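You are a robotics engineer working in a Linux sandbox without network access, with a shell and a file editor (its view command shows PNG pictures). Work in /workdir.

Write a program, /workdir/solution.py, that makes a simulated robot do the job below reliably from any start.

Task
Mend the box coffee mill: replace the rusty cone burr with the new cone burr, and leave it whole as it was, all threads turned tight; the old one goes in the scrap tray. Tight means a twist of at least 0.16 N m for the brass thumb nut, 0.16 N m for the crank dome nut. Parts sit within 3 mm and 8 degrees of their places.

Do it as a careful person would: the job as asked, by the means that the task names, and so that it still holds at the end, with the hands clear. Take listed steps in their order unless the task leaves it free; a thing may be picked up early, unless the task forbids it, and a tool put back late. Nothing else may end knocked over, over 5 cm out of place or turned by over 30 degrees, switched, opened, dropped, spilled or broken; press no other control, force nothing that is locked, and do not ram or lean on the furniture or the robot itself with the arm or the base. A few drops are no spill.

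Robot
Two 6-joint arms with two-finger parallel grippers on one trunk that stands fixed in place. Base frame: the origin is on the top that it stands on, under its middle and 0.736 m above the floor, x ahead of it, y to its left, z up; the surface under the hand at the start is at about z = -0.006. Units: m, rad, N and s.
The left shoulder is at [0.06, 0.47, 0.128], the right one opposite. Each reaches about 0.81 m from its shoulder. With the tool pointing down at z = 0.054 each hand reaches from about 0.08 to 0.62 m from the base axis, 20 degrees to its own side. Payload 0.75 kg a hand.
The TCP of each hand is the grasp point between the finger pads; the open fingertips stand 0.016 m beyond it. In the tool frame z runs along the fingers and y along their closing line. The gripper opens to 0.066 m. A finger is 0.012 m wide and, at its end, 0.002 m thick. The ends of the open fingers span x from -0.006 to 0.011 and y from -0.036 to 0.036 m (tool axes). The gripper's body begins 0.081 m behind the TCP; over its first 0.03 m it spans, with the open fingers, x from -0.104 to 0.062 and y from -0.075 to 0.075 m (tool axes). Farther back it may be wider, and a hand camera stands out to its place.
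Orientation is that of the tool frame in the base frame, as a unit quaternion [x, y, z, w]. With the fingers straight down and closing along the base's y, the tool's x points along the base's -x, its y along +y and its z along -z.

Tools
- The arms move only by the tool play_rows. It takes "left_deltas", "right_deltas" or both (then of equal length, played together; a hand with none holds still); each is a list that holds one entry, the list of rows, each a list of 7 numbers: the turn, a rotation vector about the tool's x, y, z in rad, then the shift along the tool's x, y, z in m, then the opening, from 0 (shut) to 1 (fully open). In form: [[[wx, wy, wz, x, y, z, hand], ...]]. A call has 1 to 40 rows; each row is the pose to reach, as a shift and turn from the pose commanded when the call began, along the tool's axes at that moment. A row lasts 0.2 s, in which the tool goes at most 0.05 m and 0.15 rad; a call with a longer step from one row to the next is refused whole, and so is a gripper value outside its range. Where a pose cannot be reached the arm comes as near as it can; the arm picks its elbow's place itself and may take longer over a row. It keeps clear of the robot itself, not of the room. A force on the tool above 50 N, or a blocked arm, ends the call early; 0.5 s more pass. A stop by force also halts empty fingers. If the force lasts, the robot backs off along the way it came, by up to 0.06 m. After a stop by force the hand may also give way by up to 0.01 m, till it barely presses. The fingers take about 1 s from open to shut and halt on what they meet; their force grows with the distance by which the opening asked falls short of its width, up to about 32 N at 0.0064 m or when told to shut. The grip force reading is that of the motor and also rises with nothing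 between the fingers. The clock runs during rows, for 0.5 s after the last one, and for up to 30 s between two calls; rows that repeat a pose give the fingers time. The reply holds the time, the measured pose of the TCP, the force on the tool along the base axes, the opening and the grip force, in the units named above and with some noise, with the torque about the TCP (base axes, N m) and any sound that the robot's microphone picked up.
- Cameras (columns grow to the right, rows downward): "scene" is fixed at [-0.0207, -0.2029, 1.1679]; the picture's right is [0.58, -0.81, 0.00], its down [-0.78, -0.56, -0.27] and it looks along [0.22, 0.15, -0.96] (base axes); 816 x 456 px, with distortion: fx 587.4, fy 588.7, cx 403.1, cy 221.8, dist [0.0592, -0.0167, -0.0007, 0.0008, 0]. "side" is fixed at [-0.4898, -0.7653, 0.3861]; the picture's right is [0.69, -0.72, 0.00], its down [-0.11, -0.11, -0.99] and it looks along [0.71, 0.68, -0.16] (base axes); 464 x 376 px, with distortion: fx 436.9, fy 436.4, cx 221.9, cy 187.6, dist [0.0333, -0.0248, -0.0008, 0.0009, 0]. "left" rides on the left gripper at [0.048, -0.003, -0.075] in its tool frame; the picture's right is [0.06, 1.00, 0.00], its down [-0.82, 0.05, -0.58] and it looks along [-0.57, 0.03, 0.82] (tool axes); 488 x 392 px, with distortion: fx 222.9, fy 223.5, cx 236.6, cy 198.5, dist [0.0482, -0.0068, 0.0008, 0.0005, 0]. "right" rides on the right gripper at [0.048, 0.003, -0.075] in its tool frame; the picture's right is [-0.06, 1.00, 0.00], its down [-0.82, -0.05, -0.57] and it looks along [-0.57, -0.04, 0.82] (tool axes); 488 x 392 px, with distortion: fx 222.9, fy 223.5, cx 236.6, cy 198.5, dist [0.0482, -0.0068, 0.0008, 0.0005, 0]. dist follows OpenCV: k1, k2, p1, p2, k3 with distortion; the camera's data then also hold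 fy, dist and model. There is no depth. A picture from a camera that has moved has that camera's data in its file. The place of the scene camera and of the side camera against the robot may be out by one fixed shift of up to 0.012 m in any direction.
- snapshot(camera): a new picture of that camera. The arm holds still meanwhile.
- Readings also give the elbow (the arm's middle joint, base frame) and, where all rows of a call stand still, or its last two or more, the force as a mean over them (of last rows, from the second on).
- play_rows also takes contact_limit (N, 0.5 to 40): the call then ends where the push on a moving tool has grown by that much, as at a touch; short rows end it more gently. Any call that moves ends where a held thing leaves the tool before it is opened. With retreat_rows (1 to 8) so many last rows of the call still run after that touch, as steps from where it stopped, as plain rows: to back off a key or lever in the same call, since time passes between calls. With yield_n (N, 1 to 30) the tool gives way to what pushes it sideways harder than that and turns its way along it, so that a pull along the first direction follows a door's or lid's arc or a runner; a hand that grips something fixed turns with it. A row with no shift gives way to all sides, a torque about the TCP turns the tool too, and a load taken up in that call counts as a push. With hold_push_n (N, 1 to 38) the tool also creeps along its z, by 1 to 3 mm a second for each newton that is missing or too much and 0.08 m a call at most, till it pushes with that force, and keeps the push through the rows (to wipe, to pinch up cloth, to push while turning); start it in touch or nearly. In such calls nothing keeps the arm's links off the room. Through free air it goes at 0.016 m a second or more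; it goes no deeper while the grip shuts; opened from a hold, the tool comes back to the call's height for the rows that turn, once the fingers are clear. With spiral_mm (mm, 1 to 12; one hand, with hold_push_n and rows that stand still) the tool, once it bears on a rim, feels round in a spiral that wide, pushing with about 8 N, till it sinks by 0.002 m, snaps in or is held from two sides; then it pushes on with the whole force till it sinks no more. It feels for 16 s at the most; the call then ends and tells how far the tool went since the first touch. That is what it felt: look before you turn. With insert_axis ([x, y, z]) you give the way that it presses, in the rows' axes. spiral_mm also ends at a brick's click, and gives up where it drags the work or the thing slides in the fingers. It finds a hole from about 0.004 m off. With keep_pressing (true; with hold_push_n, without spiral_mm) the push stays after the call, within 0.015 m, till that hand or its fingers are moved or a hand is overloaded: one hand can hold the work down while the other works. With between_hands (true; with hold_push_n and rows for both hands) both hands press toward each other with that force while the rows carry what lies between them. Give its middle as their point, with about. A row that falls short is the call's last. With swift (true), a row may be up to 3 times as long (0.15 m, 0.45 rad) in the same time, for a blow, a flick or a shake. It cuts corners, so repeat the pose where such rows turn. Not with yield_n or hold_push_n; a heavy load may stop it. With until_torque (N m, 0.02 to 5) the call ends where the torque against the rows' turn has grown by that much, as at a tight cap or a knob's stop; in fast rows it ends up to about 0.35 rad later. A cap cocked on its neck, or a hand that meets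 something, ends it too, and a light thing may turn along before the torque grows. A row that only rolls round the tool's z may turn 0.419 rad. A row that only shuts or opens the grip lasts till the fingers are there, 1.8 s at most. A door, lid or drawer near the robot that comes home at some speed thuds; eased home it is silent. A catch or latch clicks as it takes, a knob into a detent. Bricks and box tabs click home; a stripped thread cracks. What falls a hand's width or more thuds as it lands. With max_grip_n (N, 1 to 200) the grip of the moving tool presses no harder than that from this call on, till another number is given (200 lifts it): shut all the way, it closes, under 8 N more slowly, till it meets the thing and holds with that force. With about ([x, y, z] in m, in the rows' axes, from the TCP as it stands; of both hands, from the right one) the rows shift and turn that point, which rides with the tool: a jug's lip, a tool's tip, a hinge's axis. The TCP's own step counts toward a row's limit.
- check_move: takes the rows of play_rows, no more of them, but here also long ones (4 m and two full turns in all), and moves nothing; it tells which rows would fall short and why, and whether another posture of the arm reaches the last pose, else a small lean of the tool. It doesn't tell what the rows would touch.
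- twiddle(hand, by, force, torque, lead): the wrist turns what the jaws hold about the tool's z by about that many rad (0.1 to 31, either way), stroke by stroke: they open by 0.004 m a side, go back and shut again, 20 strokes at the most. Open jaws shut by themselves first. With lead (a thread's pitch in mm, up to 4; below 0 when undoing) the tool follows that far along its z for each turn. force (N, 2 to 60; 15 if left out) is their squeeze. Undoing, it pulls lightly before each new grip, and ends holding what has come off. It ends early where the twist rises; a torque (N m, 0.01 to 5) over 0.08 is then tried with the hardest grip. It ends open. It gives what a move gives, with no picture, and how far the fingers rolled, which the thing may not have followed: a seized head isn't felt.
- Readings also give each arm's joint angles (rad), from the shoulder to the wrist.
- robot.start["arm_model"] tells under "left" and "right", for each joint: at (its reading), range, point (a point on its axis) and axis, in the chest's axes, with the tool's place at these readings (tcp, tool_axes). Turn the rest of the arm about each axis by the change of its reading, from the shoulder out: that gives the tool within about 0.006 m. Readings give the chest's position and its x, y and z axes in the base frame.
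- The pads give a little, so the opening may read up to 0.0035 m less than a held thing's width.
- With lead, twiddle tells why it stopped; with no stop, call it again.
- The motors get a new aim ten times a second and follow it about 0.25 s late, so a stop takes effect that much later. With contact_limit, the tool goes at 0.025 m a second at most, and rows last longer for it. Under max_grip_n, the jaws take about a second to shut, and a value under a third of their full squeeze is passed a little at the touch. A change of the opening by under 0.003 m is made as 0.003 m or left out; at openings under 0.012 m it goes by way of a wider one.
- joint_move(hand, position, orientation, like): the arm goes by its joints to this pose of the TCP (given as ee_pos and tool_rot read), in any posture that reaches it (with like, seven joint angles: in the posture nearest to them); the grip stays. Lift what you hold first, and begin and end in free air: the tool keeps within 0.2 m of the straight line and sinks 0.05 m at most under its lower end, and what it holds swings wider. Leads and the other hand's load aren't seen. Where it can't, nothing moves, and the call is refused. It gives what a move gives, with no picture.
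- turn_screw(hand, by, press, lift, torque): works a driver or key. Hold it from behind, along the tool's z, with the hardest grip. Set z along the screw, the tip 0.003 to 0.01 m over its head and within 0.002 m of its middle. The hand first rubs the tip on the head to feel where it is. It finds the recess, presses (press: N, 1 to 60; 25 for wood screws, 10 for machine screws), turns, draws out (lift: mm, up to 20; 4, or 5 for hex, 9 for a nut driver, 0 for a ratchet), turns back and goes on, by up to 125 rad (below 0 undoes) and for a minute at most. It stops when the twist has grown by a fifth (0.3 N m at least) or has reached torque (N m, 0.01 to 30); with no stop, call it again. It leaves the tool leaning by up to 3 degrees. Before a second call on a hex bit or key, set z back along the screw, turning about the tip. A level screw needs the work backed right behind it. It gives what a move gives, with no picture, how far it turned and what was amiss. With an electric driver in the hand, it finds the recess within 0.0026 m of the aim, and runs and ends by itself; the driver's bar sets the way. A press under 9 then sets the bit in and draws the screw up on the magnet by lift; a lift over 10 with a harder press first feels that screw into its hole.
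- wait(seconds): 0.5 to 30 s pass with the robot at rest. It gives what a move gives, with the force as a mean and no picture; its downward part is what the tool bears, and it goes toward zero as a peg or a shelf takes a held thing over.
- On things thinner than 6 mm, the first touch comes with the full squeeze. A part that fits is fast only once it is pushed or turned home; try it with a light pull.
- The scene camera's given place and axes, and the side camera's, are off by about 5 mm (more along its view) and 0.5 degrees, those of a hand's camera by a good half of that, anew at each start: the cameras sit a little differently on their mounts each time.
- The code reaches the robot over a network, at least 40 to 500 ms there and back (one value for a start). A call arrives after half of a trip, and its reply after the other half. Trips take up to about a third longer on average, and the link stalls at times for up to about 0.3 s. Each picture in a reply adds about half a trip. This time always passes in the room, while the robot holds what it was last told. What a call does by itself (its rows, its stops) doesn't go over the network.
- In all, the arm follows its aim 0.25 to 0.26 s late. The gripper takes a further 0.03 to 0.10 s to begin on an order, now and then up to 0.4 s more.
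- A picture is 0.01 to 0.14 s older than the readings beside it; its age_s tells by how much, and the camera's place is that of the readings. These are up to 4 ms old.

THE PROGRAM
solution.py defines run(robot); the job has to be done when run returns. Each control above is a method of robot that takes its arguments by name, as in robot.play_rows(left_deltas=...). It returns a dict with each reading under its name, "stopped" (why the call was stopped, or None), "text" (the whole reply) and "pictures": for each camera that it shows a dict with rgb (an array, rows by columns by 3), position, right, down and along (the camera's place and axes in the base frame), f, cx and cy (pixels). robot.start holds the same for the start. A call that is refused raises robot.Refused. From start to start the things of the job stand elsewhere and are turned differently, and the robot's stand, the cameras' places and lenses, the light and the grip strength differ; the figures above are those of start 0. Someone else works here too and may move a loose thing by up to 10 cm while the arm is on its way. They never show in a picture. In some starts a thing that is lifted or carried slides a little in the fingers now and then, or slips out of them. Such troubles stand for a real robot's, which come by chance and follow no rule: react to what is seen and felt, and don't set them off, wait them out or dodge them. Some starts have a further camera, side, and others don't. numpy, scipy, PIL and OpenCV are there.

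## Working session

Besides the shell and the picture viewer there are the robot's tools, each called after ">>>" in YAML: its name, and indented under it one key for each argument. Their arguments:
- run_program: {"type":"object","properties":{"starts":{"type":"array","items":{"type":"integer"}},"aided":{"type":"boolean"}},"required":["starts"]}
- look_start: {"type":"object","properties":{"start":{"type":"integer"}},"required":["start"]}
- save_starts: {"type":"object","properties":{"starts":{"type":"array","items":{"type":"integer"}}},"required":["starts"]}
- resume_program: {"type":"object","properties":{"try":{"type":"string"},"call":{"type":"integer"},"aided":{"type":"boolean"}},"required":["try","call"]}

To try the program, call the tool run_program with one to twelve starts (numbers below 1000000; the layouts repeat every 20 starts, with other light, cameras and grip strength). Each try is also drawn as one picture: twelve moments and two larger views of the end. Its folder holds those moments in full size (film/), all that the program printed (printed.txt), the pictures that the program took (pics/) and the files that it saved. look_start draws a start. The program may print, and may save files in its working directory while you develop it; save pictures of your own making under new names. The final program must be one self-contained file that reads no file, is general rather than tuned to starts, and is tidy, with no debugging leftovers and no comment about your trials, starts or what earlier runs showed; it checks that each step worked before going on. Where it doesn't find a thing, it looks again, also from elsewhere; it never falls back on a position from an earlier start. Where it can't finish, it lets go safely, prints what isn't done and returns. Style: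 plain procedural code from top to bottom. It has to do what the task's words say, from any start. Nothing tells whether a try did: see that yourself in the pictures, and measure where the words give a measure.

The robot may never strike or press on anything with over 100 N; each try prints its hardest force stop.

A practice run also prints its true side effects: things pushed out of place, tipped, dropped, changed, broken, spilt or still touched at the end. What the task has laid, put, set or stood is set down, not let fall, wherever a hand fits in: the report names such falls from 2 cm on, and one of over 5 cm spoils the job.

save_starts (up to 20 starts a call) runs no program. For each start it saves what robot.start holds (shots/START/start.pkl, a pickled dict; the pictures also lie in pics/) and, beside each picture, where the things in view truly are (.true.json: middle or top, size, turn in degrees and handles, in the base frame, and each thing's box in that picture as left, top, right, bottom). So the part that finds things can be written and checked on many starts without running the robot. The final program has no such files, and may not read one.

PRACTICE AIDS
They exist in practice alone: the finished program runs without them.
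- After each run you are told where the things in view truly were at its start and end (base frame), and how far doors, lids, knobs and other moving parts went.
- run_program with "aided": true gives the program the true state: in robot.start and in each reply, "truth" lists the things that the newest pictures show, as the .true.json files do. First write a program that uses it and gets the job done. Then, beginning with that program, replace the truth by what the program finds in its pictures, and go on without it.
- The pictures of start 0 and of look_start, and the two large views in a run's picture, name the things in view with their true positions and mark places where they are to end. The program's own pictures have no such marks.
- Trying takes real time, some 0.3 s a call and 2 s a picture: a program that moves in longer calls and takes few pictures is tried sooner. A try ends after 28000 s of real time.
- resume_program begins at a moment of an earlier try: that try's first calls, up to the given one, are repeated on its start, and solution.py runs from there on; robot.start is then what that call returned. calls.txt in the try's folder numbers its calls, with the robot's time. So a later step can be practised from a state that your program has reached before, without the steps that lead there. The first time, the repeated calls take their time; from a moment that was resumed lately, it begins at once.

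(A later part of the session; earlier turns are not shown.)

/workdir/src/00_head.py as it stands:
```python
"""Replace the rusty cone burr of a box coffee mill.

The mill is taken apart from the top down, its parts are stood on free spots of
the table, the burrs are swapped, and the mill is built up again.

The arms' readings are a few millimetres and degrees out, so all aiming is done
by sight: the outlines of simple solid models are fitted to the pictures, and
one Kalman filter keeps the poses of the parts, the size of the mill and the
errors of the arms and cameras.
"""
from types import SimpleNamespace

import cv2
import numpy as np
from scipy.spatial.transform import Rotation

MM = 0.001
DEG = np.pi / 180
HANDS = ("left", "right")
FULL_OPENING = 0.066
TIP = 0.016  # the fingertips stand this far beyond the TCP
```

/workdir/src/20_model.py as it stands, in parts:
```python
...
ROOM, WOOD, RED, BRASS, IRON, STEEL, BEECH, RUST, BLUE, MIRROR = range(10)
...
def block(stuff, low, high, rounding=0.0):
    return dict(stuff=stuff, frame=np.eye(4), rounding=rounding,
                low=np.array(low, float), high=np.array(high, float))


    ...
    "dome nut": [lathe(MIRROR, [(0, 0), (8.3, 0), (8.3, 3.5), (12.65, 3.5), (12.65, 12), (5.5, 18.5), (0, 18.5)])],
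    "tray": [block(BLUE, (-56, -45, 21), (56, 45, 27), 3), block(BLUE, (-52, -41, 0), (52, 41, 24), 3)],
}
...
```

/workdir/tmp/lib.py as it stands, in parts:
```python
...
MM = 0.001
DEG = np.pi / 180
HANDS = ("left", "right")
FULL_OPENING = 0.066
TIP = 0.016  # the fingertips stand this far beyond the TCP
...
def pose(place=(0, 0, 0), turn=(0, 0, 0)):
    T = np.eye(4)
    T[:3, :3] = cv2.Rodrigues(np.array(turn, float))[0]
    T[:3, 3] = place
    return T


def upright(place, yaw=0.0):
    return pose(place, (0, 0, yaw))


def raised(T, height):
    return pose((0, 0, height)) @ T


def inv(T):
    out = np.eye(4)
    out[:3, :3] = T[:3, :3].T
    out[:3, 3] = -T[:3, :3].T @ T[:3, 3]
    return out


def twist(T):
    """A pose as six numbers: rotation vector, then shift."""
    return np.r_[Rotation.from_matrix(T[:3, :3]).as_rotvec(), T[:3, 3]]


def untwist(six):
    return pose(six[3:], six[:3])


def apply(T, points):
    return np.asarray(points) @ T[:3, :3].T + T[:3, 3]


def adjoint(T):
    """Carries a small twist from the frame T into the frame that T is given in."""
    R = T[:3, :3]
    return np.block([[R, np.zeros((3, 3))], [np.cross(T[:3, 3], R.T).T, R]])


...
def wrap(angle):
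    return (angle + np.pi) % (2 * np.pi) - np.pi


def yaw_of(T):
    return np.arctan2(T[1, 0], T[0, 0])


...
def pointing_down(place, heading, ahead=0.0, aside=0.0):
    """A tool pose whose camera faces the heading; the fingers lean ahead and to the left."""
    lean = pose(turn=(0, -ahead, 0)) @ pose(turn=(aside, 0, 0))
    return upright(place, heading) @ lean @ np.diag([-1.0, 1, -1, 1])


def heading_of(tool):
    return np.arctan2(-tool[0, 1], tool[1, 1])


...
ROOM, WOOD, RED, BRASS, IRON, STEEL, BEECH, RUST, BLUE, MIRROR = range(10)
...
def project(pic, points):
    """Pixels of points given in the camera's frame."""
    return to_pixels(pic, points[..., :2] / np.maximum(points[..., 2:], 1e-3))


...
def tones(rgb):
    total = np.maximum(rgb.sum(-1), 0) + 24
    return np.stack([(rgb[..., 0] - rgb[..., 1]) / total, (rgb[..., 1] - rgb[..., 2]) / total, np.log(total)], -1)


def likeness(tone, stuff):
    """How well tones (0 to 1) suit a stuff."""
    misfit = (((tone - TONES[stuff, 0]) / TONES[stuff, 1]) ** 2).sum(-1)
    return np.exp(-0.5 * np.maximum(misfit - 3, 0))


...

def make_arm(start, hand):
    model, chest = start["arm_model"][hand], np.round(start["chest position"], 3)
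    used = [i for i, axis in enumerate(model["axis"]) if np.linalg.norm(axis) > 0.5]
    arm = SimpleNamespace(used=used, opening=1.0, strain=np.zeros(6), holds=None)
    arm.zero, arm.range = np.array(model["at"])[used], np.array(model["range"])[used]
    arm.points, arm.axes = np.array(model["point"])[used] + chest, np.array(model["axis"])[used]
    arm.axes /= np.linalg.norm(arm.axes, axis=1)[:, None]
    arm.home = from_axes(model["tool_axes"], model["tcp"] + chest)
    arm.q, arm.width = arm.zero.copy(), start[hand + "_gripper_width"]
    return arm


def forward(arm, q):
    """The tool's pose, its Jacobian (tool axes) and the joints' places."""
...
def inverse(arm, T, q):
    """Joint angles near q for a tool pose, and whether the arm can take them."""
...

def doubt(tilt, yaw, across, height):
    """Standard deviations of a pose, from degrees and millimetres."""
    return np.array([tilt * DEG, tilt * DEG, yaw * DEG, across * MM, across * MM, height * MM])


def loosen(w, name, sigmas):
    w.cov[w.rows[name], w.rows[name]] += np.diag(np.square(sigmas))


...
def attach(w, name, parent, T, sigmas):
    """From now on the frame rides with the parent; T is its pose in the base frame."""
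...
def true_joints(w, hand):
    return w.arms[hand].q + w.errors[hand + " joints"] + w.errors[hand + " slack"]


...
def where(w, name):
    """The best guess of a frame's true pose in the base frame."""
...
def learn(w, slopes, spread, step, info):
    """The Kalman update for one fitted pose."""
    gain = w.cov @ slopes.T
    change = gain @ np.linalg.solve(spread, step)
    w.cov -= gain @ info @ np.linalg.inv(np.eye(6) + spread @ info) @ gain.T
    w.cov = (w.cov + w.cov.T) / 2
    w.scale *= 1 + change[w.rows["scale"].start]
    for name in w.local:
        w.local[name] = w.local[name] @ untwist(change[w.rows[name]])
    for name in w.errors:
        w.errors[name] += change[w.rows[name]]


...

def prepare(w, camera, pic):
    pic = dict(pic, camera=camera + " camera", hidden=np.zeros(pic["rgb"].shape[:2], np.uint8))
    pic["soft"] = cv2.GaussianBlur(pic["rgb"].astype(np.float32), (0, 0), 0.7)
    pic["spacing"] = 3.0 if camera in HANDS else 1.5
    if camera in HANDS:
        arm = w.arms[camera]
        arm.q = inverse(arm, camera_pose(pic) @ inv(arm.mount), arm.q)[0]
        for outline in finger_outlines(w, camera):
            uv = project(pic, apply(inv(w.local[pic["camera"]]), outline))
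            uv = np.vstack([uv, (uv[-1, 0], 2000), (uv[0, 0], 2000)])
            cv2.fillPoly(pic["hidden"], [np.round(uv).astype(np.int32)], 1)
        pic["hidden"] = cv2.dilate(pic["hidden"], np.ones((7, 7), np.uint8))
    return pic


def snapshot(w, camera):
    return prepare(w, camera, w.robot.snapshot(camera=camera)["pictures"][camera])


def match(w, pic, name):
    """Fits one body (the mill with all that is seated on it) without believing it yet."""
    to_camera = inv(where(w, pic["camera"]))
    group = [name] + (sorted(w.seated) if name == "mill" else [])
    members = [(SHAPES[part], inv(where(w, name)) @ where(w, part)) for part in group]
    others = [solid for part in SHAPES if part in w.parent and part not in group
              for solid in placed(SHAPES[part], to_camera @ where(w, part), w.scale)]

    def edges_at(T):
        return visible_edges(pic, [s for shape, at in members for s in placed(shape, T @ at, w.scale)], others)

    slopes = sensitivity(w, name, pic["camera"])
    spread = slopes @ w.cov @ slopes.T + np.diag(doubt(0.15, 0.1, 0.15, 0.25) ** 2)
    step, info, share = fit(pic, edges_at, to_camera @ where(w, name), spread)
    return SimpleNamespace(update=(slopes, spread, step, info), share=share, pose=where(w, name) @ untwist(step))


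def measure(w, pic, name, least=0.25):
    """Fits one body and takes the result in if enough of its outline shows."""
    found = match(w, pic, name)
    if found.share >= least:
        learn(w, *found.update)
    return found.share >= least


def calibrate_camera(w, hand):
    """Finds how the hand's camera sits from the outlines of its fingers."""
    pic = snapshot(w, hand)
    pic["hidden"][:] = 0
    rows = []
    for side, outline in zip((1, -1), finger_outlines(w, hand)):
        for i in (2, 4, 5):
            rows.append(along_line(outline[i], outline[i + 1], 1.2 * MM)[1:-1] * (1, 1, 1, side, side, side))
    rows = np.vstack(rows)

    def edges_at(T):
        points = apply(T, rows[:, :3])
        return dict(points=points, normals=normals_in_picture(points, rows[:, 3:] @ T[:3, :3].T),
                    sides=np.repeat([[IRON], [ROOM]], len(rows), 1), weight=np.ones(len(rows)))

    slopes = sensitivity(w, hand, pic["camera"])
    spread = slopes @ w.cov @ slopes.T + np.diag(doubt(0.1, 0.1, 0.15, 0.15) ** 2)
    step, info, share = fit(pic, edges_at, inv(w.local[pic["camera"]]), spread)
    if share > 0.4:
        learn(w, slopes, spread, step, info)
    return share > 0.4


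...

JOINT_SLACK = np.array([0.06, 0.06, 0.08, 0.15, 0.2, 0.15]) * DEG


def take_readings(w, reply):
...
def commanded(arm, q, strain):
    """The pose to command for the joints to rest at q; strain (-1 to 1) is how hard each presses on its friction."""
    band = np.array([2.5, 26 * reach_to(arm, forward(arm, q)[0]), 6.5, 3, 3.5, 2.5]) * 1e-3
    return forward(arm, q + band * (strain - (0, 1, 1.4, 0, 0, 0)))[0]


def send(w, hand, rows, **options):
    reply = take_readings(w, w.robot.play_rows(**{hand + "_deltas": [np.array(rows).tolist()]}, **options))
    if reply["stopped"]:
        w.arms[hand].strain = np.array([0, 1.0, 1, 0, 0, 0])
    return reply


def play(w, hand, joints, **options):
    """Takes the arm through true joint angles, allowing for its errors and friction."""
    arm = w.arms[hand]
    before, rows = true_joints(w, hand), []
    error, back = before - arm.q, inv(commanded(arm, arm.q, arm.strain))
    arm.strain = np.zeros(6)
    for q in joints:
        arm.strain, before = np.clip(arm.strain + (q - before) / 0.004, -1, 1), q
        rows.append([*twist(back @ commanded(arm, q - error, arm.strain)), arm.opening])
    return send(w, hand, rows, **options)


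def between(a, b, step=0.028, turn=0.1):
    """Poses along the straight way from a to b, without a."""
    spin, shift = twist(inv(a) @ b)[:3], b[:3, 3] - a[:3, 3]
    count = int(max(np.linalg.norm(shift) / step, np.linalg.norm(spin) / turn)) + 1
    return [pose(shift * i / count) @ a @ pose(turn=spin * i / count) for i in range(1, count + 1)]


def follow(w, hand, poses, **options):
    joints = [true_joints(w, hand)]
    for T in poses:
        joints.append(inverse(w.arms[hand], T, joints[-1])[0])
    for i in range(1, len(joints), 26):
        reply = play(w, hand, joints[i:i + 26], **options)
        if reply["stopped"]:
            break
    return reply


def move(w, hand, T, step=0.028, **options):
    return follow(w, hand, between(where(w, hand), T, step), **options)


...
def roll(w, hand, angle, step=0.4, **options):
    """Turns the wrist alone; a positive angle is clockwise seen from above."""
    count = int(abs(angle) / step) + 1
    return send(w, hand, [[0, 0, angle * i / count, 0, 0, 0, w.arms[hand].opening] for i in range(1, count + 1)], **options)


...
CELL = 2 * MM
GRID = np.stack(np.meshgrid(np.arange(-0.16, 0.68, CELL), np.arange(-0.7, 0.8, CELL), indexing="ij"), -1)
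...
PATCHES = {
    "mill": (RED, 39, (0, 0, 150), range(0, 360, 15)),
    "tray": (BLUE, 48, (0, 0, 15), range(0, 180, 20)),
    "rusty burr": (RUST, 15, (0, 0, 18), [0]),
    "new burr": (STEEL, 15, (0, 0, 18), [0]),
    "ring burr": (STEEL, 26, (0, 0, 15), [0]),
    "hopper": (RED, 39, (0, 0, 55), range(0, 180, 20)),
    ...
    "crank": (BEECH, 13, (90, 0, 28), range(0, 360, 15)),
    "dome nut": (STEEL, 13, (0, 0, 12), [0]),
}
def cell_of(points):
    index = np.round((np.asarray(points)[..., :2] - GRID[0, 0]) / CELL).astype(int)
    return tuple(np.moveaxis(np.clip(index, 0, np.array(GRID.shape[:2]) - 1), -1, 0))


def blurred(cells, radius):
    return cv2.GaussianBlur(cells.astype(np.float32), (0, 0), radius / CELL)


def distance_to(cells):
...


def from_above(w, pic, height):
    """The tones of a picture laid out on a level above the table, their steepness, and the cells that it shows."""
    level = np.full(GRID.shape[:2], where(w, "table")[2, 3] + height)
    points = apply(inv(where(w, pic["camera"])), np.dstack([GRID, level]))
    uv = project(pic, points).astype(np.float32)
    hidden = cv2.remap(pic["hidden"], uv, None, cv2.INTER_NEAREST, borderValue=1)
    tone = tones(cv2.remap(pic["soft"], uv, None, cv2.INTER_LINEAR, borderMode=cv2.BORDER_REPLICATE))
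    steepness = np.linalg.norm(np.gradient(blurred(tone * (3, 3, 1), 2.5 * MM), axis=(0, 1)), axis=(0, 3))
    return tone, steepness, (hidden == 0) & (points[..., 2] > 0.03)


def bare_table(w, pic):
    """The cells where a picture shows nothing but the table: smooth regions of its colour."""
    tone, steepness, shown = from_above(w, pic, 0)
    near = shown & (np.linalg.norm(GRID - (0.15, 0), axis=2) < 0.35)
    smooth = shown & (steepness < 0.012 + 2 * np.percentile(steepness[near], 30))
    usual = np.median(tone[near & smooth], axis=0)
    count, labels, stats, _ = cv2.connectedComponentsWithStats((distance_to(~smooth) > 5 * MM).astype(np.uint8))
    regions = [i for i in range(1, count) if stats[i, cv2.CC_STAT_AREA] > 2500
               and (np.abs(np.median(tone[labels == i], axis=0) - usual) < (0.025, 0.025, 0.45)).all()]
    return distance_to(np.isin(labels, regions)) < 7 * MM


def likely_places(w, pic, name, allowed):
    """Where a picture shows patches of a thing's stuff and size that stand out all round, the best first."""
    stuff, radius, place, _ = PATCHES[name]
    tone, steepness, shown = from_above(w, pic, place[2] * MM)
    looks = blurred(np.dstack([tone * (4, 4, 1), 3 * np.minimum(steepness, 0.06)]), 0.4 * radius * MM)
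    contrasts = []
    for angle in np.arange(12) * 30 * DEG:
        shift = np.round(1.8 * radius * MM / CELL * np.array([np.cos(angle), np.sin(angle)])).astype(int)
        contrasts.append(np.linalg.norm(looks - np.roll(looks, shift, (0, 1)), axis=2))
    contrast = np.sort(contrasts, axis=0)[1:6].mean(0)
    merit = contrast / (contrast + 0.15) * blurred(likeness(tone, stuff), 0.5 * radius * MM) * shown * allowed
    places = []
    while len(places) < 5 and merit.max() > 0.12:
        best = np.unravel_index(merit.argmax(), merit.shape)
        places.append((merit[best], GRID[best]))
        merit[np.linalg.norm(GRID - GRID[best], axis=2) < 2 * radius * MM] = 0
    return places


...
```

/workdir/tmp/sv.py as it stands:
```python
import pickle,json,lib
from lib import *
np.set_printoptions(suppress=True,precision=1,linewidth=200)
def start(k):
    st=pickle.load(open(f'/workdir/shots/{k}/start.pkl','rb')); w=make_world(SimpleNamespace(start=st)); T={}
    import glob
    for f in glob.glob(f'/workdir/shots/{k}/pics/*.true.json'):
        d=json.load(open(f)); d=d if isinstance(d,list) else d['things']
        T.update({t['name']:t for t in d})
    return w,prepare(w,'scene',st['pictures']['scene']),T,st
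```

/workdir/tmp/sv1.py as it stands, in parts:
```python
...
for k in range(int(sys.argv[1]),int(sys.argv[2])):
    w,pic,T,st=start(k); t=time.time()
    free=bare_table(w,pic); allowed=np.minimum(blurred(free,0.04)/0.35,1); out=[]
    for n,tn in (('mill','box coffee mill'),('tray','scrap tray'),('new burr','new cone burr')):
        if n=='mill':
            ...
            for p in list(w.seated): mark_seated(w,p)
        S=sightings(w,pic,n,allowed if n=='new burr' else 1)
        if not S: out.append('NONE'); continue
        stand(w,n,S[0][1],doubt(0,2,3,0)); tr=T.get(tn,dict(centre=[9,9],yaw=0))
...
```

View /workdir/tmp/m20.jpg

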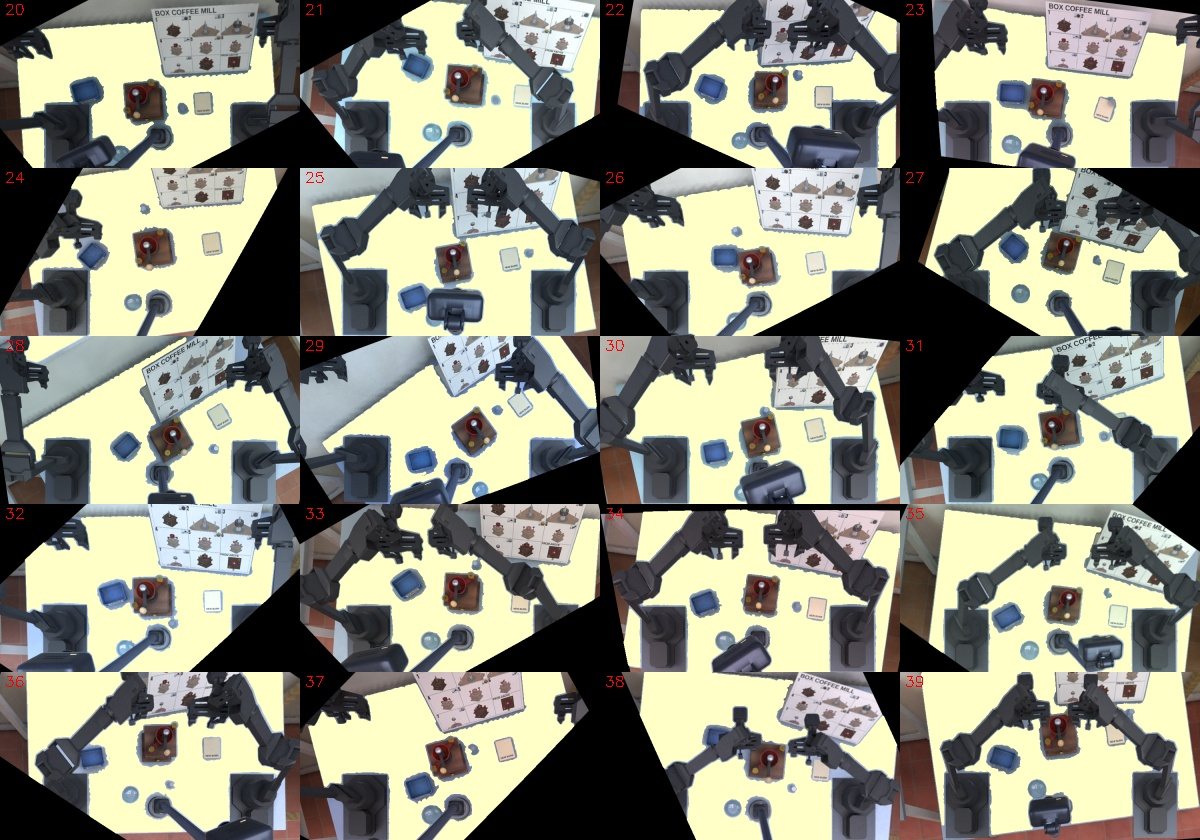

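```bash
cd /workdir; python3 - <<'E'
s=open('src/20_model.py').read()
s=s.replace("block(BLUE, (-56, -45, 21), (56, 45, 27), 3), block(BLUE, (-52, -41, 0), (52, 41, 24), 3)","block(BLUE, (-56, -45, 0), (56, 45, 27), 3)")
open('src/20_model.py','w').write(s)
s=open('src/40_state.py').read()
s=s.replace("""        pic["hidden"] = cv2.dilate(pic["hidden"], np.ones((7, 7), np.uint8))
""","""        pic["hidden"] = cv2.dilate(pic["hidden"], np.ones((7, 7), np.uint8))
    else:
        for hand, arm in w.arms.items():
            tool, _, joints = forward(arm, true_joints(w, hand))
            balls = np.vstack([np.c_[np.linspace(a, b, 9), [0.06] * 9] for a, b in zip(joints, joints[1:])]
                              + [hand_balls(tool, arm.width) + (0, 0, 0, 0.012)])
            centres = apply(inv(where(w, pic["camera"])), balls[:, :3])
            for (u, v), radius in zip(project(pic, centres), pic["f"] * balls[:, 3] / centres[:, 2]):
                cv2.circle(pic["hidden"], (int(u), int(v)), int(radius), 1, -1)
""")
s=s.replace('''def prepare(w, camera, pic):''','''def hand_balls(tool, opening):
    """Balls (centre, radius) that stand for the gripper."""
    centres = HAND_BALLS[:, :3] + np.outer(HAND_BALLS[:, 4], (0, opening / 2, 0))
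    return np.c_[apply(tool, centres), HAND_BALLS[:, 3]]


def prepare(w, camera, pic):''')
s=s.replace(", share=share, pose=where(w, name) @ untwist(step))",", share=share)")
s=s.replace('''def doubt(tilt''','''def imagined(w):
    """A copy to try a guess on."""
    return SimpleNamespace(**dict(vars(w), parent=dict(w.parent), local=dict(w.local), seated=set(w.seated),
                                  errors=dict(w.errors), cov=w.cov.copy()))


def doubt(tilt''').replace("w.errors[name] += change[w.rows[name]]","w.errors[name] = w.errors[name] + change[w.rows[name]]")
open('src/40_state.py','w').write(s)
s=open('src/20_model.py').read().rstrip('\n')+'''

# Balls that cover the fingers, the rail, the cameras and the wrist: centre in
# tool axes, radius, and the side whose finger carries the ball.
HAND_BALLS = np.array([(3, 2, 10, 5, 1), (3, -2, 10, 5, -1), (1, 7, -14, 10, 1), (1, -7, -14, 10, -1),
                       (0, 15, -42, 20, 1), (0, -15, -42, 20, -1), (0, 48, -100, 34, 0), (0, -48, -100, 34, 0),
                       (-76, 0, -108, 34, 0), (45, 0, -90, 22, 0), (0, 0, -150, 42, 0)]) * (MM, MM, MM, MM, 1)


'''
open('src/20_model.py','w').write(s)
s=open('src/60_find.py').read()
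a=s.index("def likely_places"); 
s=s[:a]+'''def bulky(bare):
    """The cells under large things, which are taken to be tall too."""
    return distance_to(distance_to(bare) > 0.062) < 0.064


def likely_places(w, pic, name, region):
    """Where a picture shows patches of a thing's stuff and size that stand out all round, the best first."""
    stuff, radius, place, _ = PATCHES[name]
    tone, steepness, shown = from_above(w, pic, place[2] * MM)
    shifts = np.round(1.9 * radius * MM / CELL * np.exp(1j * np.arange(0, 360, 30) * DEG))

    def around(cells):
        return np.array([np.roll(cells, (int(s.real), int(s.imag)), (0, 1)) for s in shifts])

    merit = blurred(likeness(tone, stuff), 0.5 * radius * MM) * shown * region
    if stuff == STEEL:
        looks = blurred(np.dstack([tone * (4, 4, 1), 3 * np.minimum(steepness, 0.06)]), 0.4 * radius * MM)
        contrast = np.sort(np.linalg.norm(looks - around(looks), axis=3), axis=0)[1:6].mean(0)
        merit *= contrast / (contrast + 0.1) * around(shown & (steepness < 0.035)).mean(0)
    else:
        merit *= 1 - 0.8 * around(merit).mean(0)
    places = []
    while len(places) < 4 and merit.max() > 0.15:
        best = np.unravel_index(merit.argmax(), merit.shape)
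        places.append((merit[best], GRID[best]))
        merit[np.linalg.norm(GRID - GRID[best], axis=2) < 2 * radius * MM] = 0
    return places


def stand(w, name, T, sigmas):
    """Notes that a thing stands upright on the table, under the pose T."""
    attach(w, name, "table", upright((*T[:2, 3], where(w, "table")[2, 3]), yaw_of(T)), sigmas)


def sightings(w, pic, name, region):
    """Upright poses in which a picture may show a thing, with their merits, the best first."""
    _, _, place, turns = PATCHES[name]
    found = []
    for merit, spot in likely_places(w, pic, name, region):
        fits = []
        for turn in turns:
            guess = imagined(w)
            stand(guess, name, upright((*spot, 0), turn * DEG) @ pose(-np.array(place) * MM),
                  doubt(0, 6, 6, 0) if len(turns) > 1 else doubt(0, 0, 3, 0))
            seen = match(guess, pic, name)
            learn(guess, *seen.update)
            fits.append((merit * seen.share, where(guess, name)))
        found.append(max(fits, key=lambda pair: pair[0]))
    return sorted(found, key=lambda pair: -pair[0])


'''
open('src/60_find.py','w').write(s)
s=open('tmp/sv1.py').read()
s=s.replace("allowed=np.minimum(blurred(free,0.04)/0.35,1)","allowed=np.minimum(blurred(free,0.03)/0.5,1)*~bulky(free); inner=blurred(free,0.1)>0.25").replace("allowed if n=='new burr' else 1","allowed if n=='new burr' else inner")
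open('tmp/sv1.py','w').write(s)
E
cat src/*.py > tmp/lib.py; cd tmp;  export OMP_NUM_THREADS=1; python3 sv1.py 20 40 > o2.txt & python3 sv1.py 0 20; wait; cat o2.txt
```

```text
0 16mm 0d 38/21/4 | 5mm 0d 46/13/10 | 2mm  41/19/15 22s
1 22mm -1d 39/2/1 | 10mm -2d 54/15/12 | 6mm  37/22/14 32s
2 23mm -1d 35/14/2 | 15mm -2d 48/6/3 | 492mm  25/23/17 24s
3 26mm -0d 39/2/2 | 17mm -1d 49/11/7 | 599mm  21/21/17 24s
4 14mm -0d 36/4/1 | 6mm -0d 51/24/17 | 21mm  50/34/23 24s
5 22mm 1d 35/6/3 | 345mm 3d 14/13/12 | 99mm  27/21/20 17s
6 7mm -1d 39/4/1 | 19mm -1d 42/26/19 | 535mm  27/26/22 32s
7 22mm -1d 37/9/2 | 22mm 0d 56/24/18 | 542mm  29/26/18 23s
8 15mm -0d 38/4/2 | 12504mm -46d 48/9/8 | 127mm  48/30/22 25s
9 15mm 0d 36/4/2 | 12549mm -77d 51/13/8 | 664mm  35/24/23 25s
10 15mm 0d 38/4/2 | 7mm -0d 49/12/10 | 699mm  19/16/15 33s
11 27mm -1d 40/28/2 | 27mm -1d 50/19/14 | 22mm  48/20/17 30s
12 12mm -0d 37/22/2 | 3mm 0d 47/9/6 | 400mm  20/19/12 33s
13 20mm -0d 37/2/0 | 47mm -1d 38/7/2 | 479mm  35/30/24 22s
14 17mm 0d 34/4/2 | 6mm -0d 51/14/8 | 8mm  46/30/16 26s
15 26mm 1d 39/25/5 | 13mm 1d 44/12/8 | 69mm  22/20/15 18s
16 19mm -0d 39/2/2 | 480mm -84d 13/5/4 | 22mm  51/37/19 18s
17 20mm -0d 37/8/1 | 15mm -1d 46/18/13 | 552mm  20/17/14 31s
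18 21mm -0d 39/25/2 | 31mm -1d 34/25/18 | 6mm  44/20/13 29s
19 4mm -0d 31/5/5 | 16mm -1d 38/6/5 | 20mm  53/34/24 23s
20 17mm -0d 35/24/2 | 4mm -0d 35/13/11 | 404mm  26/15/12 27s
21 21mm -1d 40/25/4 | 12mm -1d 68/17/13 | 3mm  50/16/14 33s
22 12mm 1d 37/3/3 | 10mm 0d 40/11/10 | 114mm  19/15/14 26s
23 23mm 0d 37/31/8 | 9mm 0d 40/3/3 | 356mm  24/23/17 28s
24 16mm -1d 38/6/1 | 8mm -1d 57/9/7 | 633mm  26/26/22 31s
25 14mm 0d 36/3/3 | 15mm 1d 42/20/18 | 99mm  22/18/8 24s
26 15mm -1d 39/4/3 | 2mm -0d 45/19/11 | 568mm  26/23/21 29s
27 14mm -1d 31/2/1 | 8mm -0d 65/16/14 | 51mm  23/20/19 32s
28 10mm -0d 35/4/1 | 12517mm -47d 43/17/13 | 111mm  32/28/15 29s
29 14mm -1d 38/2/1 | 12774mm -18d 9/7/6 | 10mm  32/28/22 33s
30 13mm 0d 38/4/2 | 6mm -1d 61/16/3 | 358mm  20/16/16 30s
31 19mm -0d 38/3/1 | 19mm 0d 56/18/15 | 432mm  28/25/23 25s
32 21mm -1d 39/12/2 | 15mm 1d 41/20/18 | 442mm  31/20/13 28s
33 22mm -0d 39/4/3 | 12mm 0d 53/9/8 | 462mm  20/15/11 29s
34 14mm -1d 36/7/2 | 11mm -0d 49/2/1 | 127mm  20/20/16 27s
35 16mm 0d 35/8/1 | 9mm 0d 49/9/5 | 814mm  24/20/20 18s
36 19mm -0d 38/18/4 | 11mm 0d 65/13/11 | 17mm  49/26/25 23s
37 23mm -0d 37/30/3 | 4mm -0d 54/6/3 | 457mm  19/16/9 34s
38 18mm -0d 38/27/5 | 31mm -2d 57/9/5 | 631mm  28/23/21 19s
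39 524mm -0d 10/8/4 | 13mm -1d 42/4/3 | 101mm  24/19/17 24s
```

```bash
cd /workdir/tmp; export OMP_NUM_THREADS=1; python3 - <<'E'
from sv import *
ims=[]
for k in range(40):
    w,pic,T,st=start(k); free=bare_table(w,pic); tone,steep,shown=from_above(w,pic,0)
    P=apply(inv(where(w,pic['camera'])),np.dstack([GRID,np.zeros(GRID.shape[:2])])); im=cv2.remap(pic['rgb'],project(pic,P).astype(np.float32),None,1)
    i,j=cell_of(T['new cone burr']['centre']); s=np.s_[i-30:i+30,j-30:j+30]
    a=cv2.resize(im[s][...,::-1],(120,120),interpolation=cv2.INTER_CUBIC); f=cv2.resize(free[s].astype(np.uint8),(120,120),interpolation=0)
    cv2.drawContours(a,cv2.findContours(f,cv2.RETR_LIST,1)[0],-1,(0,255,255),1); cv2.putText(a,str(k),(4,14),0,.5,(0,0,255),1); ims.append(a)
cv2.imwrite('m.jpg',np.vstack([np.hstack(ims[i:i+10]) for i in range(0,40,10)]))
E
```

```text
(no output)
```

View /workdir/tmp/m.jpg

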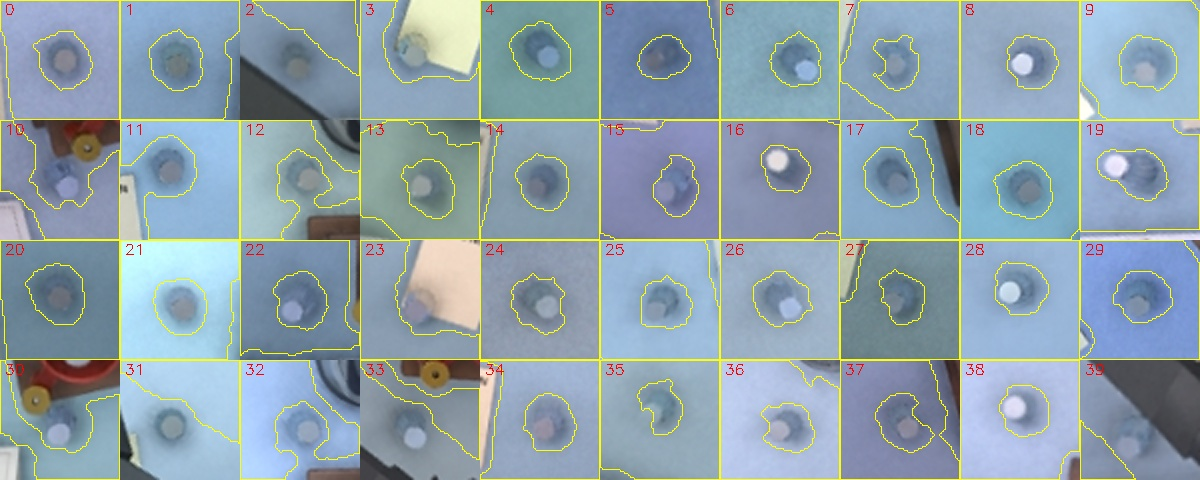

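```bash
cd /workdir; python3 - <<'E'
s=open('src/60_find.py').read()
a=s.index("def from_above"); b=s.index("def stand(")
s=s[:a]+'''def from_above(w, pic, height):
    """The tones of a picture laid out on a level above the table, and the cells that it shows."""
    level = np.full(GRID.shape[:2], where(w, "table")[2, 3] + height)
    points = apply(inv(where(w, pic["camera"])), np.dstack([GRID, level]))
    uv = project(pic, points).astype(np.float32)
    hidden = cv2.remap(pic["hidden"], uv, None, cv2.INTER_NEAREST, borderValue=1)
    colour = cv2.remap(pic["soft"], uv, None, cv2.INTER_LINEAR, borderMode=cv2.BORDER_REPLICATE)
    return tones(colour), (hidden == 0) & (points[..., 2] > 0.03)


def bare_table(w, pic):
    """The cells where a picture shows nothing but the table (smooth regions of its tone), and that tone."""
    tone, shown = from_above(w, pic, 0)
    steepness = np.linalg.norm(np.gradient(blurred(tone * (3, 3, 1), 2.5 * MM), axis=(0, 1)), axis=(0, 3))
    eye = where(w, pic["camera"])[:2, 3] if w.parent[pic["camera"]] else (0.15, 0)
    near = shown & (np.linalg.norm(GRID - eye, axis=2) < 0.3)
    smooth = shown & (steepness < 0.01 + 2 * np.percentile(steepness[near], 30))
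    usual = np.median(tone[near & smooth & (likeness(tone, ROOM) > 0.5)], axis=0)
    count, labels, stats, _ = cv2.connectedComponentsWithStats((distance_to(~smooth) > 5 * MM).astype(np.uint8))
    regions = [i for i in range(1, count) if stats[i, cv2.CC_STAT_AREA] > 2000
               and (np.abs(np.median(tone[labels == i], axis=0) - usual) < (0.025, 0.025, 0.45)).all()]
    return distance_to(np.isin(labels, regions)) < 7 * MM, usual


def bulky(bare):
    """The cells under large things, which are taken to be tall too."""
    return distance_to(distance_to(bare) > 0.062) < 0.064


def likely_places(w, pic, name, region):
    """Where a picture shows lone patches of a thing's stuff and size, with their merits, the best first."""
    stuff, radius, place, _ = PATCHES[name]
    tone, shown = from_above(w, pic, place[2] * MM)
    bare, usual = bare_table(w, pic)

    def around(cells, distance):
        shifts = np.round(distance * MM / CELL * np.exp(1j * np.arange(0, 360, 15) * DEG))
        return np.mean([np.roll(cells, (int(s.real), int(s.imag)), (0, 1)) for s in shifts], axis=0)

    if stuff == MIRROR:
        grey = (np.abs(tone - usual * (0.6, 0.6, 1)) < (0.06, 0.06, 0.6)).all(2)
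        merit = blurred(grey & shown & ~bare, 0.7 * radius * MM) ** 2 * around(bare, radius + 16)
    else:
        merit = blurred(likeness(tone, stuff) * shown, 0.5 * radius * MM)
        merit *= (1 - 0.8 * around(merit, 1.9 * radius)) * (blurred(bare, 0.08) > 0.1)
    merit *= region
    places, least = [], max(0.15, 0.5 * merit.max())
    while len(places) < 4 and merit.max() > least:
        best = np.unravel_index(merit.argmax(), merit.shape)
        places.append((merit[best], GRID[best]))
        merit[np.linalg.norm(GRID - GRID[best], axis=2) < 2 * radius * MM] = 0
    return places


'''+s[b:]
s=s.replace('(STEEL, 15, (0, 0, 18)','(MIRROR, 15, (0, 0, 0)').replace('(STEEL, 26, (0, 0, 15)','(MIRROR, 26, (0, 0, 0)').replace('(STEEL, 13, (0, 0, 12)','(MIRROR, 13, (0, 0, 0)')
open('src/60_find.py','w').write(s)
s=open('tmp/sv1.py').read()
s=s.replace("free=bare_table(w,pic);","free=bare_table(w,pic)[0];").replace("allowed if n=='new burr' else inner","1").replace("t=time.time()\n","t=time.time(); pic['hidden'][:]=0\n")
s=s.replace("        if not S:","""        if n=='new burr':
            c=np.array(T[tn]['centre'][:2])+where(w,'mill')[:2,3]-T['box coffee mill']['centre'][:2]
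            out.append(' '.join(f"{m*100:.0f}"+'*'*int(np.linalg.norm(p-c)<.02) for m,p in likely_places(w,pic,n,1))+' ; '+' '.join(f"{m*100:.0f}"+'*'*int(np.linalg.norm(p[:2,3]-c)<.02) for m,p in S)); continue
        if not S:""").replace("S[:3]","S[:2]")
open('tmp/sv1.py','w').write(s)
E
cat src/*.py > tmp/lib.py; cd tmp;  export OMP_NUM_THREADS=1; python3 sv1.py 20 40 > o2.txt & python3 sv1.py 0 20; wait; cat o2.txt; grep -h -A14 '"new cone burr"' ../shots/3/pics/000_scene.true.json | tr -d ' \n' | cut -c1-200
```

```text
0 16mm 0d 38/3 | 5mm 0d 46/13 | 89* 46 46 46 ; 55* 10 8 7 27s
1 24mm -1d 39/5 | 6mm -2d 47/15 | 94 47 ; 49 14 32s
2 23mm -1d 36 | 15mm -2d 48 | 63 52 46 46 ; 33 33 31 13 7s
3 26mm -0d 39/3 | 17mm -1d 49/10 | 46 46 46 46 ; 32 15 14 7 26s
4 14mm -0d 36/4 | 6mm -0d 50/24 | 61 56* 55 51 ; 40* 24 17 16 23s
5 650mm 22d 5/4 | 354mm 3d 14/11 | 81 46 46 46 ; 52 13 11 10 18s
6 7mm -1d 39/4 | 19mm -1d 42/26 | 90* 49 49 49 ; 58* 24 17 16 28s
7 22mm -1d 37/4 | 14mm -0d 42/22 | 75* 50 48 48 ; 44* 28 17 17 26s
8 15mm -0d 38/3 | 12504mm -46d 48/11 | 90* 54 49 48 ; 60* 17 15 13 29s
9 15mm 0d 36/4 | 12549mm -77d 51/13 | 89* 51 49 48 ; 39* 31 30 9 27s
10 15mm 0d 38/2 | 7mm -0d 49/11 | 48* 47 46 46 ; 29* 19 14 4 37s
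11 27mm -1d 40/4 | 27mm -1d 50/19 | 76 48 48 48 ; 51 24 16 15 35s
12 12mm -0d 37/22 | 3mm 0d 47/9 | 63* 48 48 48 ; 32* 22 14 12 27s
13 19mm -0d 34 | 28mm -1d 28/7 | 83* 45 43 42 ; 28* 20 17 16 8s
14 17mm 0d 34/22 | 6mm -0d 51/14 | 91* 72 66 61 ; 58* 21 17 16 25s
15 26mm 1d 39/4 | 13mm 1d 44/15 | 82* 57 54 49 ; 45* 20 15 14 23s
16 7mm -0d 35/1 | 29mm 0d 26/13 | 82* 55 45 44 ; 55* 18 13 11 25s
17 20mm -0d 37/2 | 15mm -1d 46/19 | 77* 49 47 47 ; 45* 19 14 13 32s
18 18mm -0d 38/23 | 9mm 0d 29/27 | 87* 49 45 ; 52* 24 14 19s
19 4mm -0d 30/5 | 16mm -1d 38/6 | 76* 49 49 49 ; 55* 17 16 15 25s
20 17mm -0d 35/24 | 4mm -0d 35/12 | 72* 46 46 46 ; 27* 16 11 6 29s
21 21mm -1d 40/4 | 7mm -1d 62/17 | 85* 48 48 48 ; 57* 22 17 15 31s
22 12mm 1d 37/3 | 6mm 0d 37/10 | 93* ; 59* 31s
23 23mm 0d 37/31 | 9mm 0d 40/3 | 46 46 45 44 ; 23 19 16 12 34s
24 16mm -1d 38/6 | 5mm -0d 53 | 80* 61 54 53 ; 50* 23 21 19 31s
25 15mm 1d 36/3 | 15mm 1d 42/22 | 90* 51 48 48 ; 65* 26 26 12 20s
26 15mm -1d 39/3 | 2mm -0d 45/19 | 91* 49 48 48 ; 56* 18 15 15 32s
27 14mm -1d 30/1 | 3mm 1d 41/16 | 83* 45 44 43 ; 40* 22 22 13 20s
28 10mm -0d 35 | 12517mm -47d 43/17 | 91* 51 48 47 ; 57* 19 15 15 10s
29 14mm -1d 38/4 | 12493mm -3d 17/8 | 84* 46 45 ; 40* 17 12 24s
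30 13mm 0d 38 | 6mm -1d 61/16 | 59* 46 46 46 ; 33* 3 2 0 10s
31 25mm -0d 37/4 | 19mm 0d 56/17 | 72* 47 46 46 ; 53* 26 24 14 31s
32 21mm -1d 39/12 | 15mm 1d 41/19 | 63* 49 48 48 ; 39* 20 20 13 32s
33 23mm -1d 39/4 | 12mm 0d 53/9 | 86* 54 46 45 ; 57* 19 17 16 29s
34 14mm -1d 36/7 | 11mm -0d 49 | 92 ; 41 32s
35 16mm 0d 35 | 9mm 0d 49/9 | 74* 46 46 46 ; 26* 25 22 7 8s
36 692mm -1d 10/5 | 9mm 0d 50/13 | 88 49 49 48 ; 60 29 20 12 26s
37 23mm -0d 37/3 | 4mm -0d 54 | 73 46 46 46 ; 37 17 12 11 33s
38 14mm -0d 35/6 | 21mm -0d 34/9 | 88* 49 46 46 ; 56* 27 25 25 23s
39 531mm -0d 10/7 | 14mm -0d 42/4 | 51 46 45 45 ; 31 19 12 12 23s
{"time_s":0.0,"things":[{"name":"newconeburr","centre":[0.165,-0.258,0.014],"size":[0.032,0.032,0.031],"yaw":-74.0,"tilt":0,"foot_top_z":[-0.002,0.03],"box":[489,335,506,353]},{"name":"ringburr","cent
```

```bash
cd /workdir; python3 - <<'E'
s=open('src/60_find.py').read()
s=s.replace('"mill": (RED, 39, (0, 0, 150)','"mill": (WOOD, 80, (0, 0, 70)')
s=s.replace("merit = blurred(likeness(tone, stuff) * shown, 0.5 * radius * MM)","suits = np.maximum(likeness(tone, stuff), likeness(tone, RED) * (name == \"mill\"))\n        merit = blurred(suits * shown * ~bare, 0.6 * radius * MM)")
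open('src/60_find.py','w').write(s)
s=open('src/40_state.py').read()
s=s.replace('''def calibrate_camera(w, hand):''','''def track(w, pic, name, creep, jump, least=0.3):
    """Measures a body that has most likely stayed within creep, but may have jumped."""
    fits = []
    for sigmas in (creep, jump):
        guess = imagined(w)
        loosen(guess, name, sigmas)
        fits.append(match(guess, pic, name))
    jumped = fits[1].share > fits[0].share + 0.08
    found = fits[int(jumped)]
    if found.share >= least:
        loosen(w, name, jump if jumped else creep)
        learn(w, *found.update)
    _tracked(w, pic, name, fits, jumped, found.share >= least)  #DEV
    return found.share >= least


def calibrate_camera(w, hand):''')
a=s.index("def measure("); b=s.index("def track(")
s=s[:a]+s[b:]
open('src/40_state.py','w').write(s)
s=open('src/00_head.py').read()
s=s.rstrip('\n')+'''


class Trouble(Exception):
    """A step did not work out."""


'''
open('src/00_head.py','w').write(s)

s=open('src/50_move.py').read()
a=s.index("def send(")
s=s[:a]+'''def send(w, hand, rows, **options):
    """Plays rows; tells whether the stop on torque ended them."""
    arm = w.arms[hand]
    reply = take_readings(w, w.robot.play_rows(**{hand + "_deltas": [np.array(rows).tolist()]}, **options))
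    if reply["stopped"] and "until_torque" not in options:
        arm.strain = np.array([0, 1.0, 1, 0, 0, 0])
        raise Trouble(reply["stopped"])
    return bool(reply["stopped"])


def play(w, hand, joints, **options):
    """Takes the arm through true joint angles, allowing for its errors and friction."""
    arm = w.arms[hand]
    for first in range(0, len(joints), 30):
        before, rows = true_joints(w, hand), []
        error, back = before - arm.q, inv(commanded(arm, arm.q, arm.strain))
        strain = np.zeros(6)
        for q in joints[first:first + 30]:
            strain, before = np.clip(strain + (q - before) / 0.004, -1, 1), q
            last = untwist(rows[-1][:6]) if rows else np.eye(4)
            rows += [[*twist(T), arm.opening] for T in between(last, back @ commanded(arm, q - error, strain), 0.048, 0.14)]
        arm.strain = strain
        send(w, hand, rows, **options)


def between(a, b, step=0.028, turn=0.1):
    """Poses along the straight way from a to b, without a."""
    spin, shift = twist(inv(a) @ b)[:3], b[:3, 3] - a[:3, 3]
    count = int(max(np.linalg.norm(shift) / step, np.linalg.norm(spin) / turn)) + 1
    return [pose(shift * i / count) @ a @ pose(turn=spin * i / count) for i in range(1, count + 1)]


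def posture(arm, T, q=None):
    """Joint angles for a pose, and how far the fingers had to lean outward to get there."""
    out = T[:2, 3] - arm.points[0, :2]
    bearing = np.arctan2(out[1], out[0])
    if q is None:
        q = np.array([bearing, 0.2, 1.3, 0, 1.6, wrap(bearing - heading_of(T))])
    tips = pose(apply(T, (0, 0, TIP)))
    for lean in np.array([0, 1, 2, 3, 4, 6, 8, 11, 14, 18, 22, 28, 35, 45]) * DEG:
        leant = tips @ pose(turn=lean * np.array([np.sin(bearing), -np.cos(bearing), 0])) @ inv(tips) @ T
        if np.linalg.norm(apply(leant, arm.wrist) - arm.points[1]) < arm.span:
            break
    q, possible = inverse(arm, leant, q)
    return q, lean if possible else np.inf


def joints_along(arm, q, poses):
    joints = [q]
    for T in poses:
        joints.append(posture(arm, T, joints[-1])[0])
    return joints[1:]


def move(w, hand, T, step=0.028, turn=0.1, **options):
    play(w, hand, joints_along(w.arms[hand], true_joints(w, hand), between(where(w, hand), T, step, turn)), **options)


def travel(w, hand, T):
    """Rises above the mill, swings over with the arm drawn in, and comes down to T."""
    other = HANDS[hand == "left"]
    if T is not REST[hand] and np.linalg.norm(where(w, other)[:2, 3] - REST[other][:2, 3]) > 0.08:
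        travel(w, other, REST[other])
    arm, now = w.arms[hand], where(w, hand)
    hang = now[2, 3] - where(w, arm.holds)[2, 3] if arm.holds else TIP
    height = (0.205 if w.parent.get("crank", "mill") == "mill" else 0.19) * w.scale + 0.015 + hang
    up = [true_joints(w, hand)]
    up += joints_along(arm, up[0], between(now, raised(now, max(height - now[2, 3], 0))))
    down = [posture(arm, T)[0]]
    down += joints_along(arm, down[0], between(T, raised(T, max(height - T[2, 3], 0))))
    change = down[-1] - up[-1]
    distance = np.linalg.norm(T[:2, 3] - now[:2, 3])
    share = np.linspace(0, 1, int(max(distance / 0.02, abs(change[5]) / 0.08)) + 2)[1:-1, None]
    across = up[-1] + change * (1 - np.cos(np.pi * share)) / 2
    drawn_in = (posture(arm, REST[hand])[0] - across) * (0, 1, 1, 1, 1, 0)
    play(w, hand, up[1:] + list(across + min(distance, 0.4) * np.sin(np.pi * share) * drawn_in) + down[::-1])


def nudge(w, hand, T, point, level=1.5 * MM, rows=1, **options):
    """Brings a point (tool axes) to where it would be with the tool at T, if possible by the wrist alone."""
    q = true_joints(w, hand)
    now, slopes, _ = forward(w.arms[hand], q)
    carry = adjoint(pose(-apply(now, point)) @ now)
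    slopes, miss = carry @ slopes, carry @ twist(inv(now) @ T)
    joints, aims = ([3, 4, 5], [2, 3, 4]) if abs(miss[5]) < level else ([1, 3, 4, 5], [2, 3, 4, 5])
    step = np.zeros(6)
    step[joints] = np.linalg.solve(slopes[np.ix_(aims, joints)], miss[aims])
    if np.hypot(*(miss - slopes @ step)[:2]) > 1.2 * DEG or np.abs(step).max() > 0.05:
        step = posture(w.arms[hand], T, q)[0] - q
    play(w, hand, [q + step] * rows, **options)


def in_place(w, hand, steps, **options):
    """Rolls the wrist and works the fingers, by (angle, opening) pairs, while the rest of the arm
    stands still. A positive angle is clockwise seen from above."""
    arm = w.arms[hand]
    eased = inv(commanded(arm, arm.q, arm.strain)) @ commanded(arm, arm.q, np.zeros(6))
    rows = [[*twist(eased), arm.opening]] if arm.strain.any() else []
    rows += [[*twist(eased @ pose(turn=(0, 0, angle))), width / FULL_OPENING] for angle, width in steps]
    arm.strain, arm.opening = np.zeros(6), rows[-1][6]
    return send(w, hand, rows, **options)


def grip(w, hand, width, force=200):
    in_place(w, hand, [(0, width)] * 2, max_grip_n=force)
    return w.arms[hand].width


'''
s=s.replace("JOINT_SLACK = np.array([0.06, 0.06, 0.08, 0.15, 0.2, 0.15]) * DEG\n","""JOINT_SLACK = np.array([0.06, 0.06, 0.08, 0.15, 0.2, 0.15]) * DEG
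REST = {"left": pointing_down((0.24, 0.44, 0.32), 0), "right": pointing_down((0.24, -0.44, 0.32), 0)}
""")
open('src/50_move.py','w').write(s)
s=open('src/40_state.py').read()
s=s.replace('''    return arm

''','''    arm.wrist = apply(inv(arm.home), arm.points[4])
    stretched = forward(arm, np.array([0, 0, STRAIGHTEST_ELBOW, 0, 0, 0]))[2]
    arm.span = np.linalg.norm(stretched[4] - stretched[1])
    return arm

''',1).replace('''def make_arm(''','''STRAIGHTEST_ELBOW = 0.3


def make_arm(''')
open('src/40_state.py','w').write(s)
E
cat src/*.py > tmp/lib.py; cd tmp; python3 - <<'E'
from sv import *
np.set_printoptions(precision=3)
w,pic,T,st=start(0); a=w.arms['left']; print(a.range.T,a.points,a.wrist,a.span)
for q3 in (-.2,0,.1,.2,.3,.4,.5,.7,1): P=forward(a,np.array([0,0,q3,0,0,0]))[2]; print(q3,round(np.linalg.norm(P[4]-P[1]),4),end='; ')
print(posture(a,REST['left']))
for k in range(20):
    w,pic,T,st=start(k); c=T['crank dome nut']['centre']
    print(k,[np.round(np.r_[posture(w.arms[h],pointing_down((c[0],c[1],.215),s))[0][2],posture(w.arms[h],pointing_down((c[0],c[1],.215),s))[1]/DEG],2).tolist() for h,s in (('left',-1),('right',1))],end='; ')
E
```

```text
[[-3.054 -1.815  0.035 -3.054 -1.833 -3.054]
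 [ 3.054  1.222  3.107  3.054  2.199  3.054]] [[0.06  0.47  0.08 ]
 [0.06  0.47  0.128]
 [0.044 0.481 0.433]
 [0.199 0.37  0.496]
 [0.276 0.315 0.528]
 [0.275 0.316 0.423]] [-0.  -0.  -0.2] 0.6050894216029417
-0.2 0.5941; 0 0.603; 0.1 0.6052; 0.2 0.6059; 0.3 0.6051; 0.4 0.6028; 0.5 0.5989; 0.7 0.5868; 1 0.5576; (array([ 0.165, -0.527,  1.749,  0.   ,  1.92 ,  0.165]), np.float64(0.0))
0 [[1.36, 0.0], [0.38, 4.0]]; 1 [[0.43, 2.0], [1.07, 0.0]]; 2 [[0.38, 0.0], [1.14, 0.0]]; 3 [[1.32, 0.0], [0.43, 3.0]]; 4 [[0.83, 0.0], [0.33, 0.0]]; 5 [[1.1, 0.0], [0.73, 0.0]]; 6 [[0.96, 0.0], [0.96, 0.0]]; 7 [[0.75, 0.0], [0.77, 0.0]]; 8 [[0.52, 0.0], [1.26, 0.0]]; 9 [[0.49, 8.0], [1.36, 0.0]]; 10 [[0.97, 0.0], [1.0, 0.0]]; 11 [[0.87, 0.0], [0.9, 0.0]]; 12 [[1.03, 0.0], [0.8, 0.0]]; 13 [[0.74, 0.0], [0.97, 0.0]]; 14 [[0.74, 0.0], [1.01, 0.0]]; 15 [[0.86, 0.0], [1.04, 0.0]]; 16 [[0.67, 0.0], [0.42, 3.0]]; 17 [[1.11, 0.0], [0.41, 3.0]]; 18 [[0.44, 0.0], [1.0, 0.0]]; 19 [[0.39, 2.0], [0.48, 6.0]]; 
```

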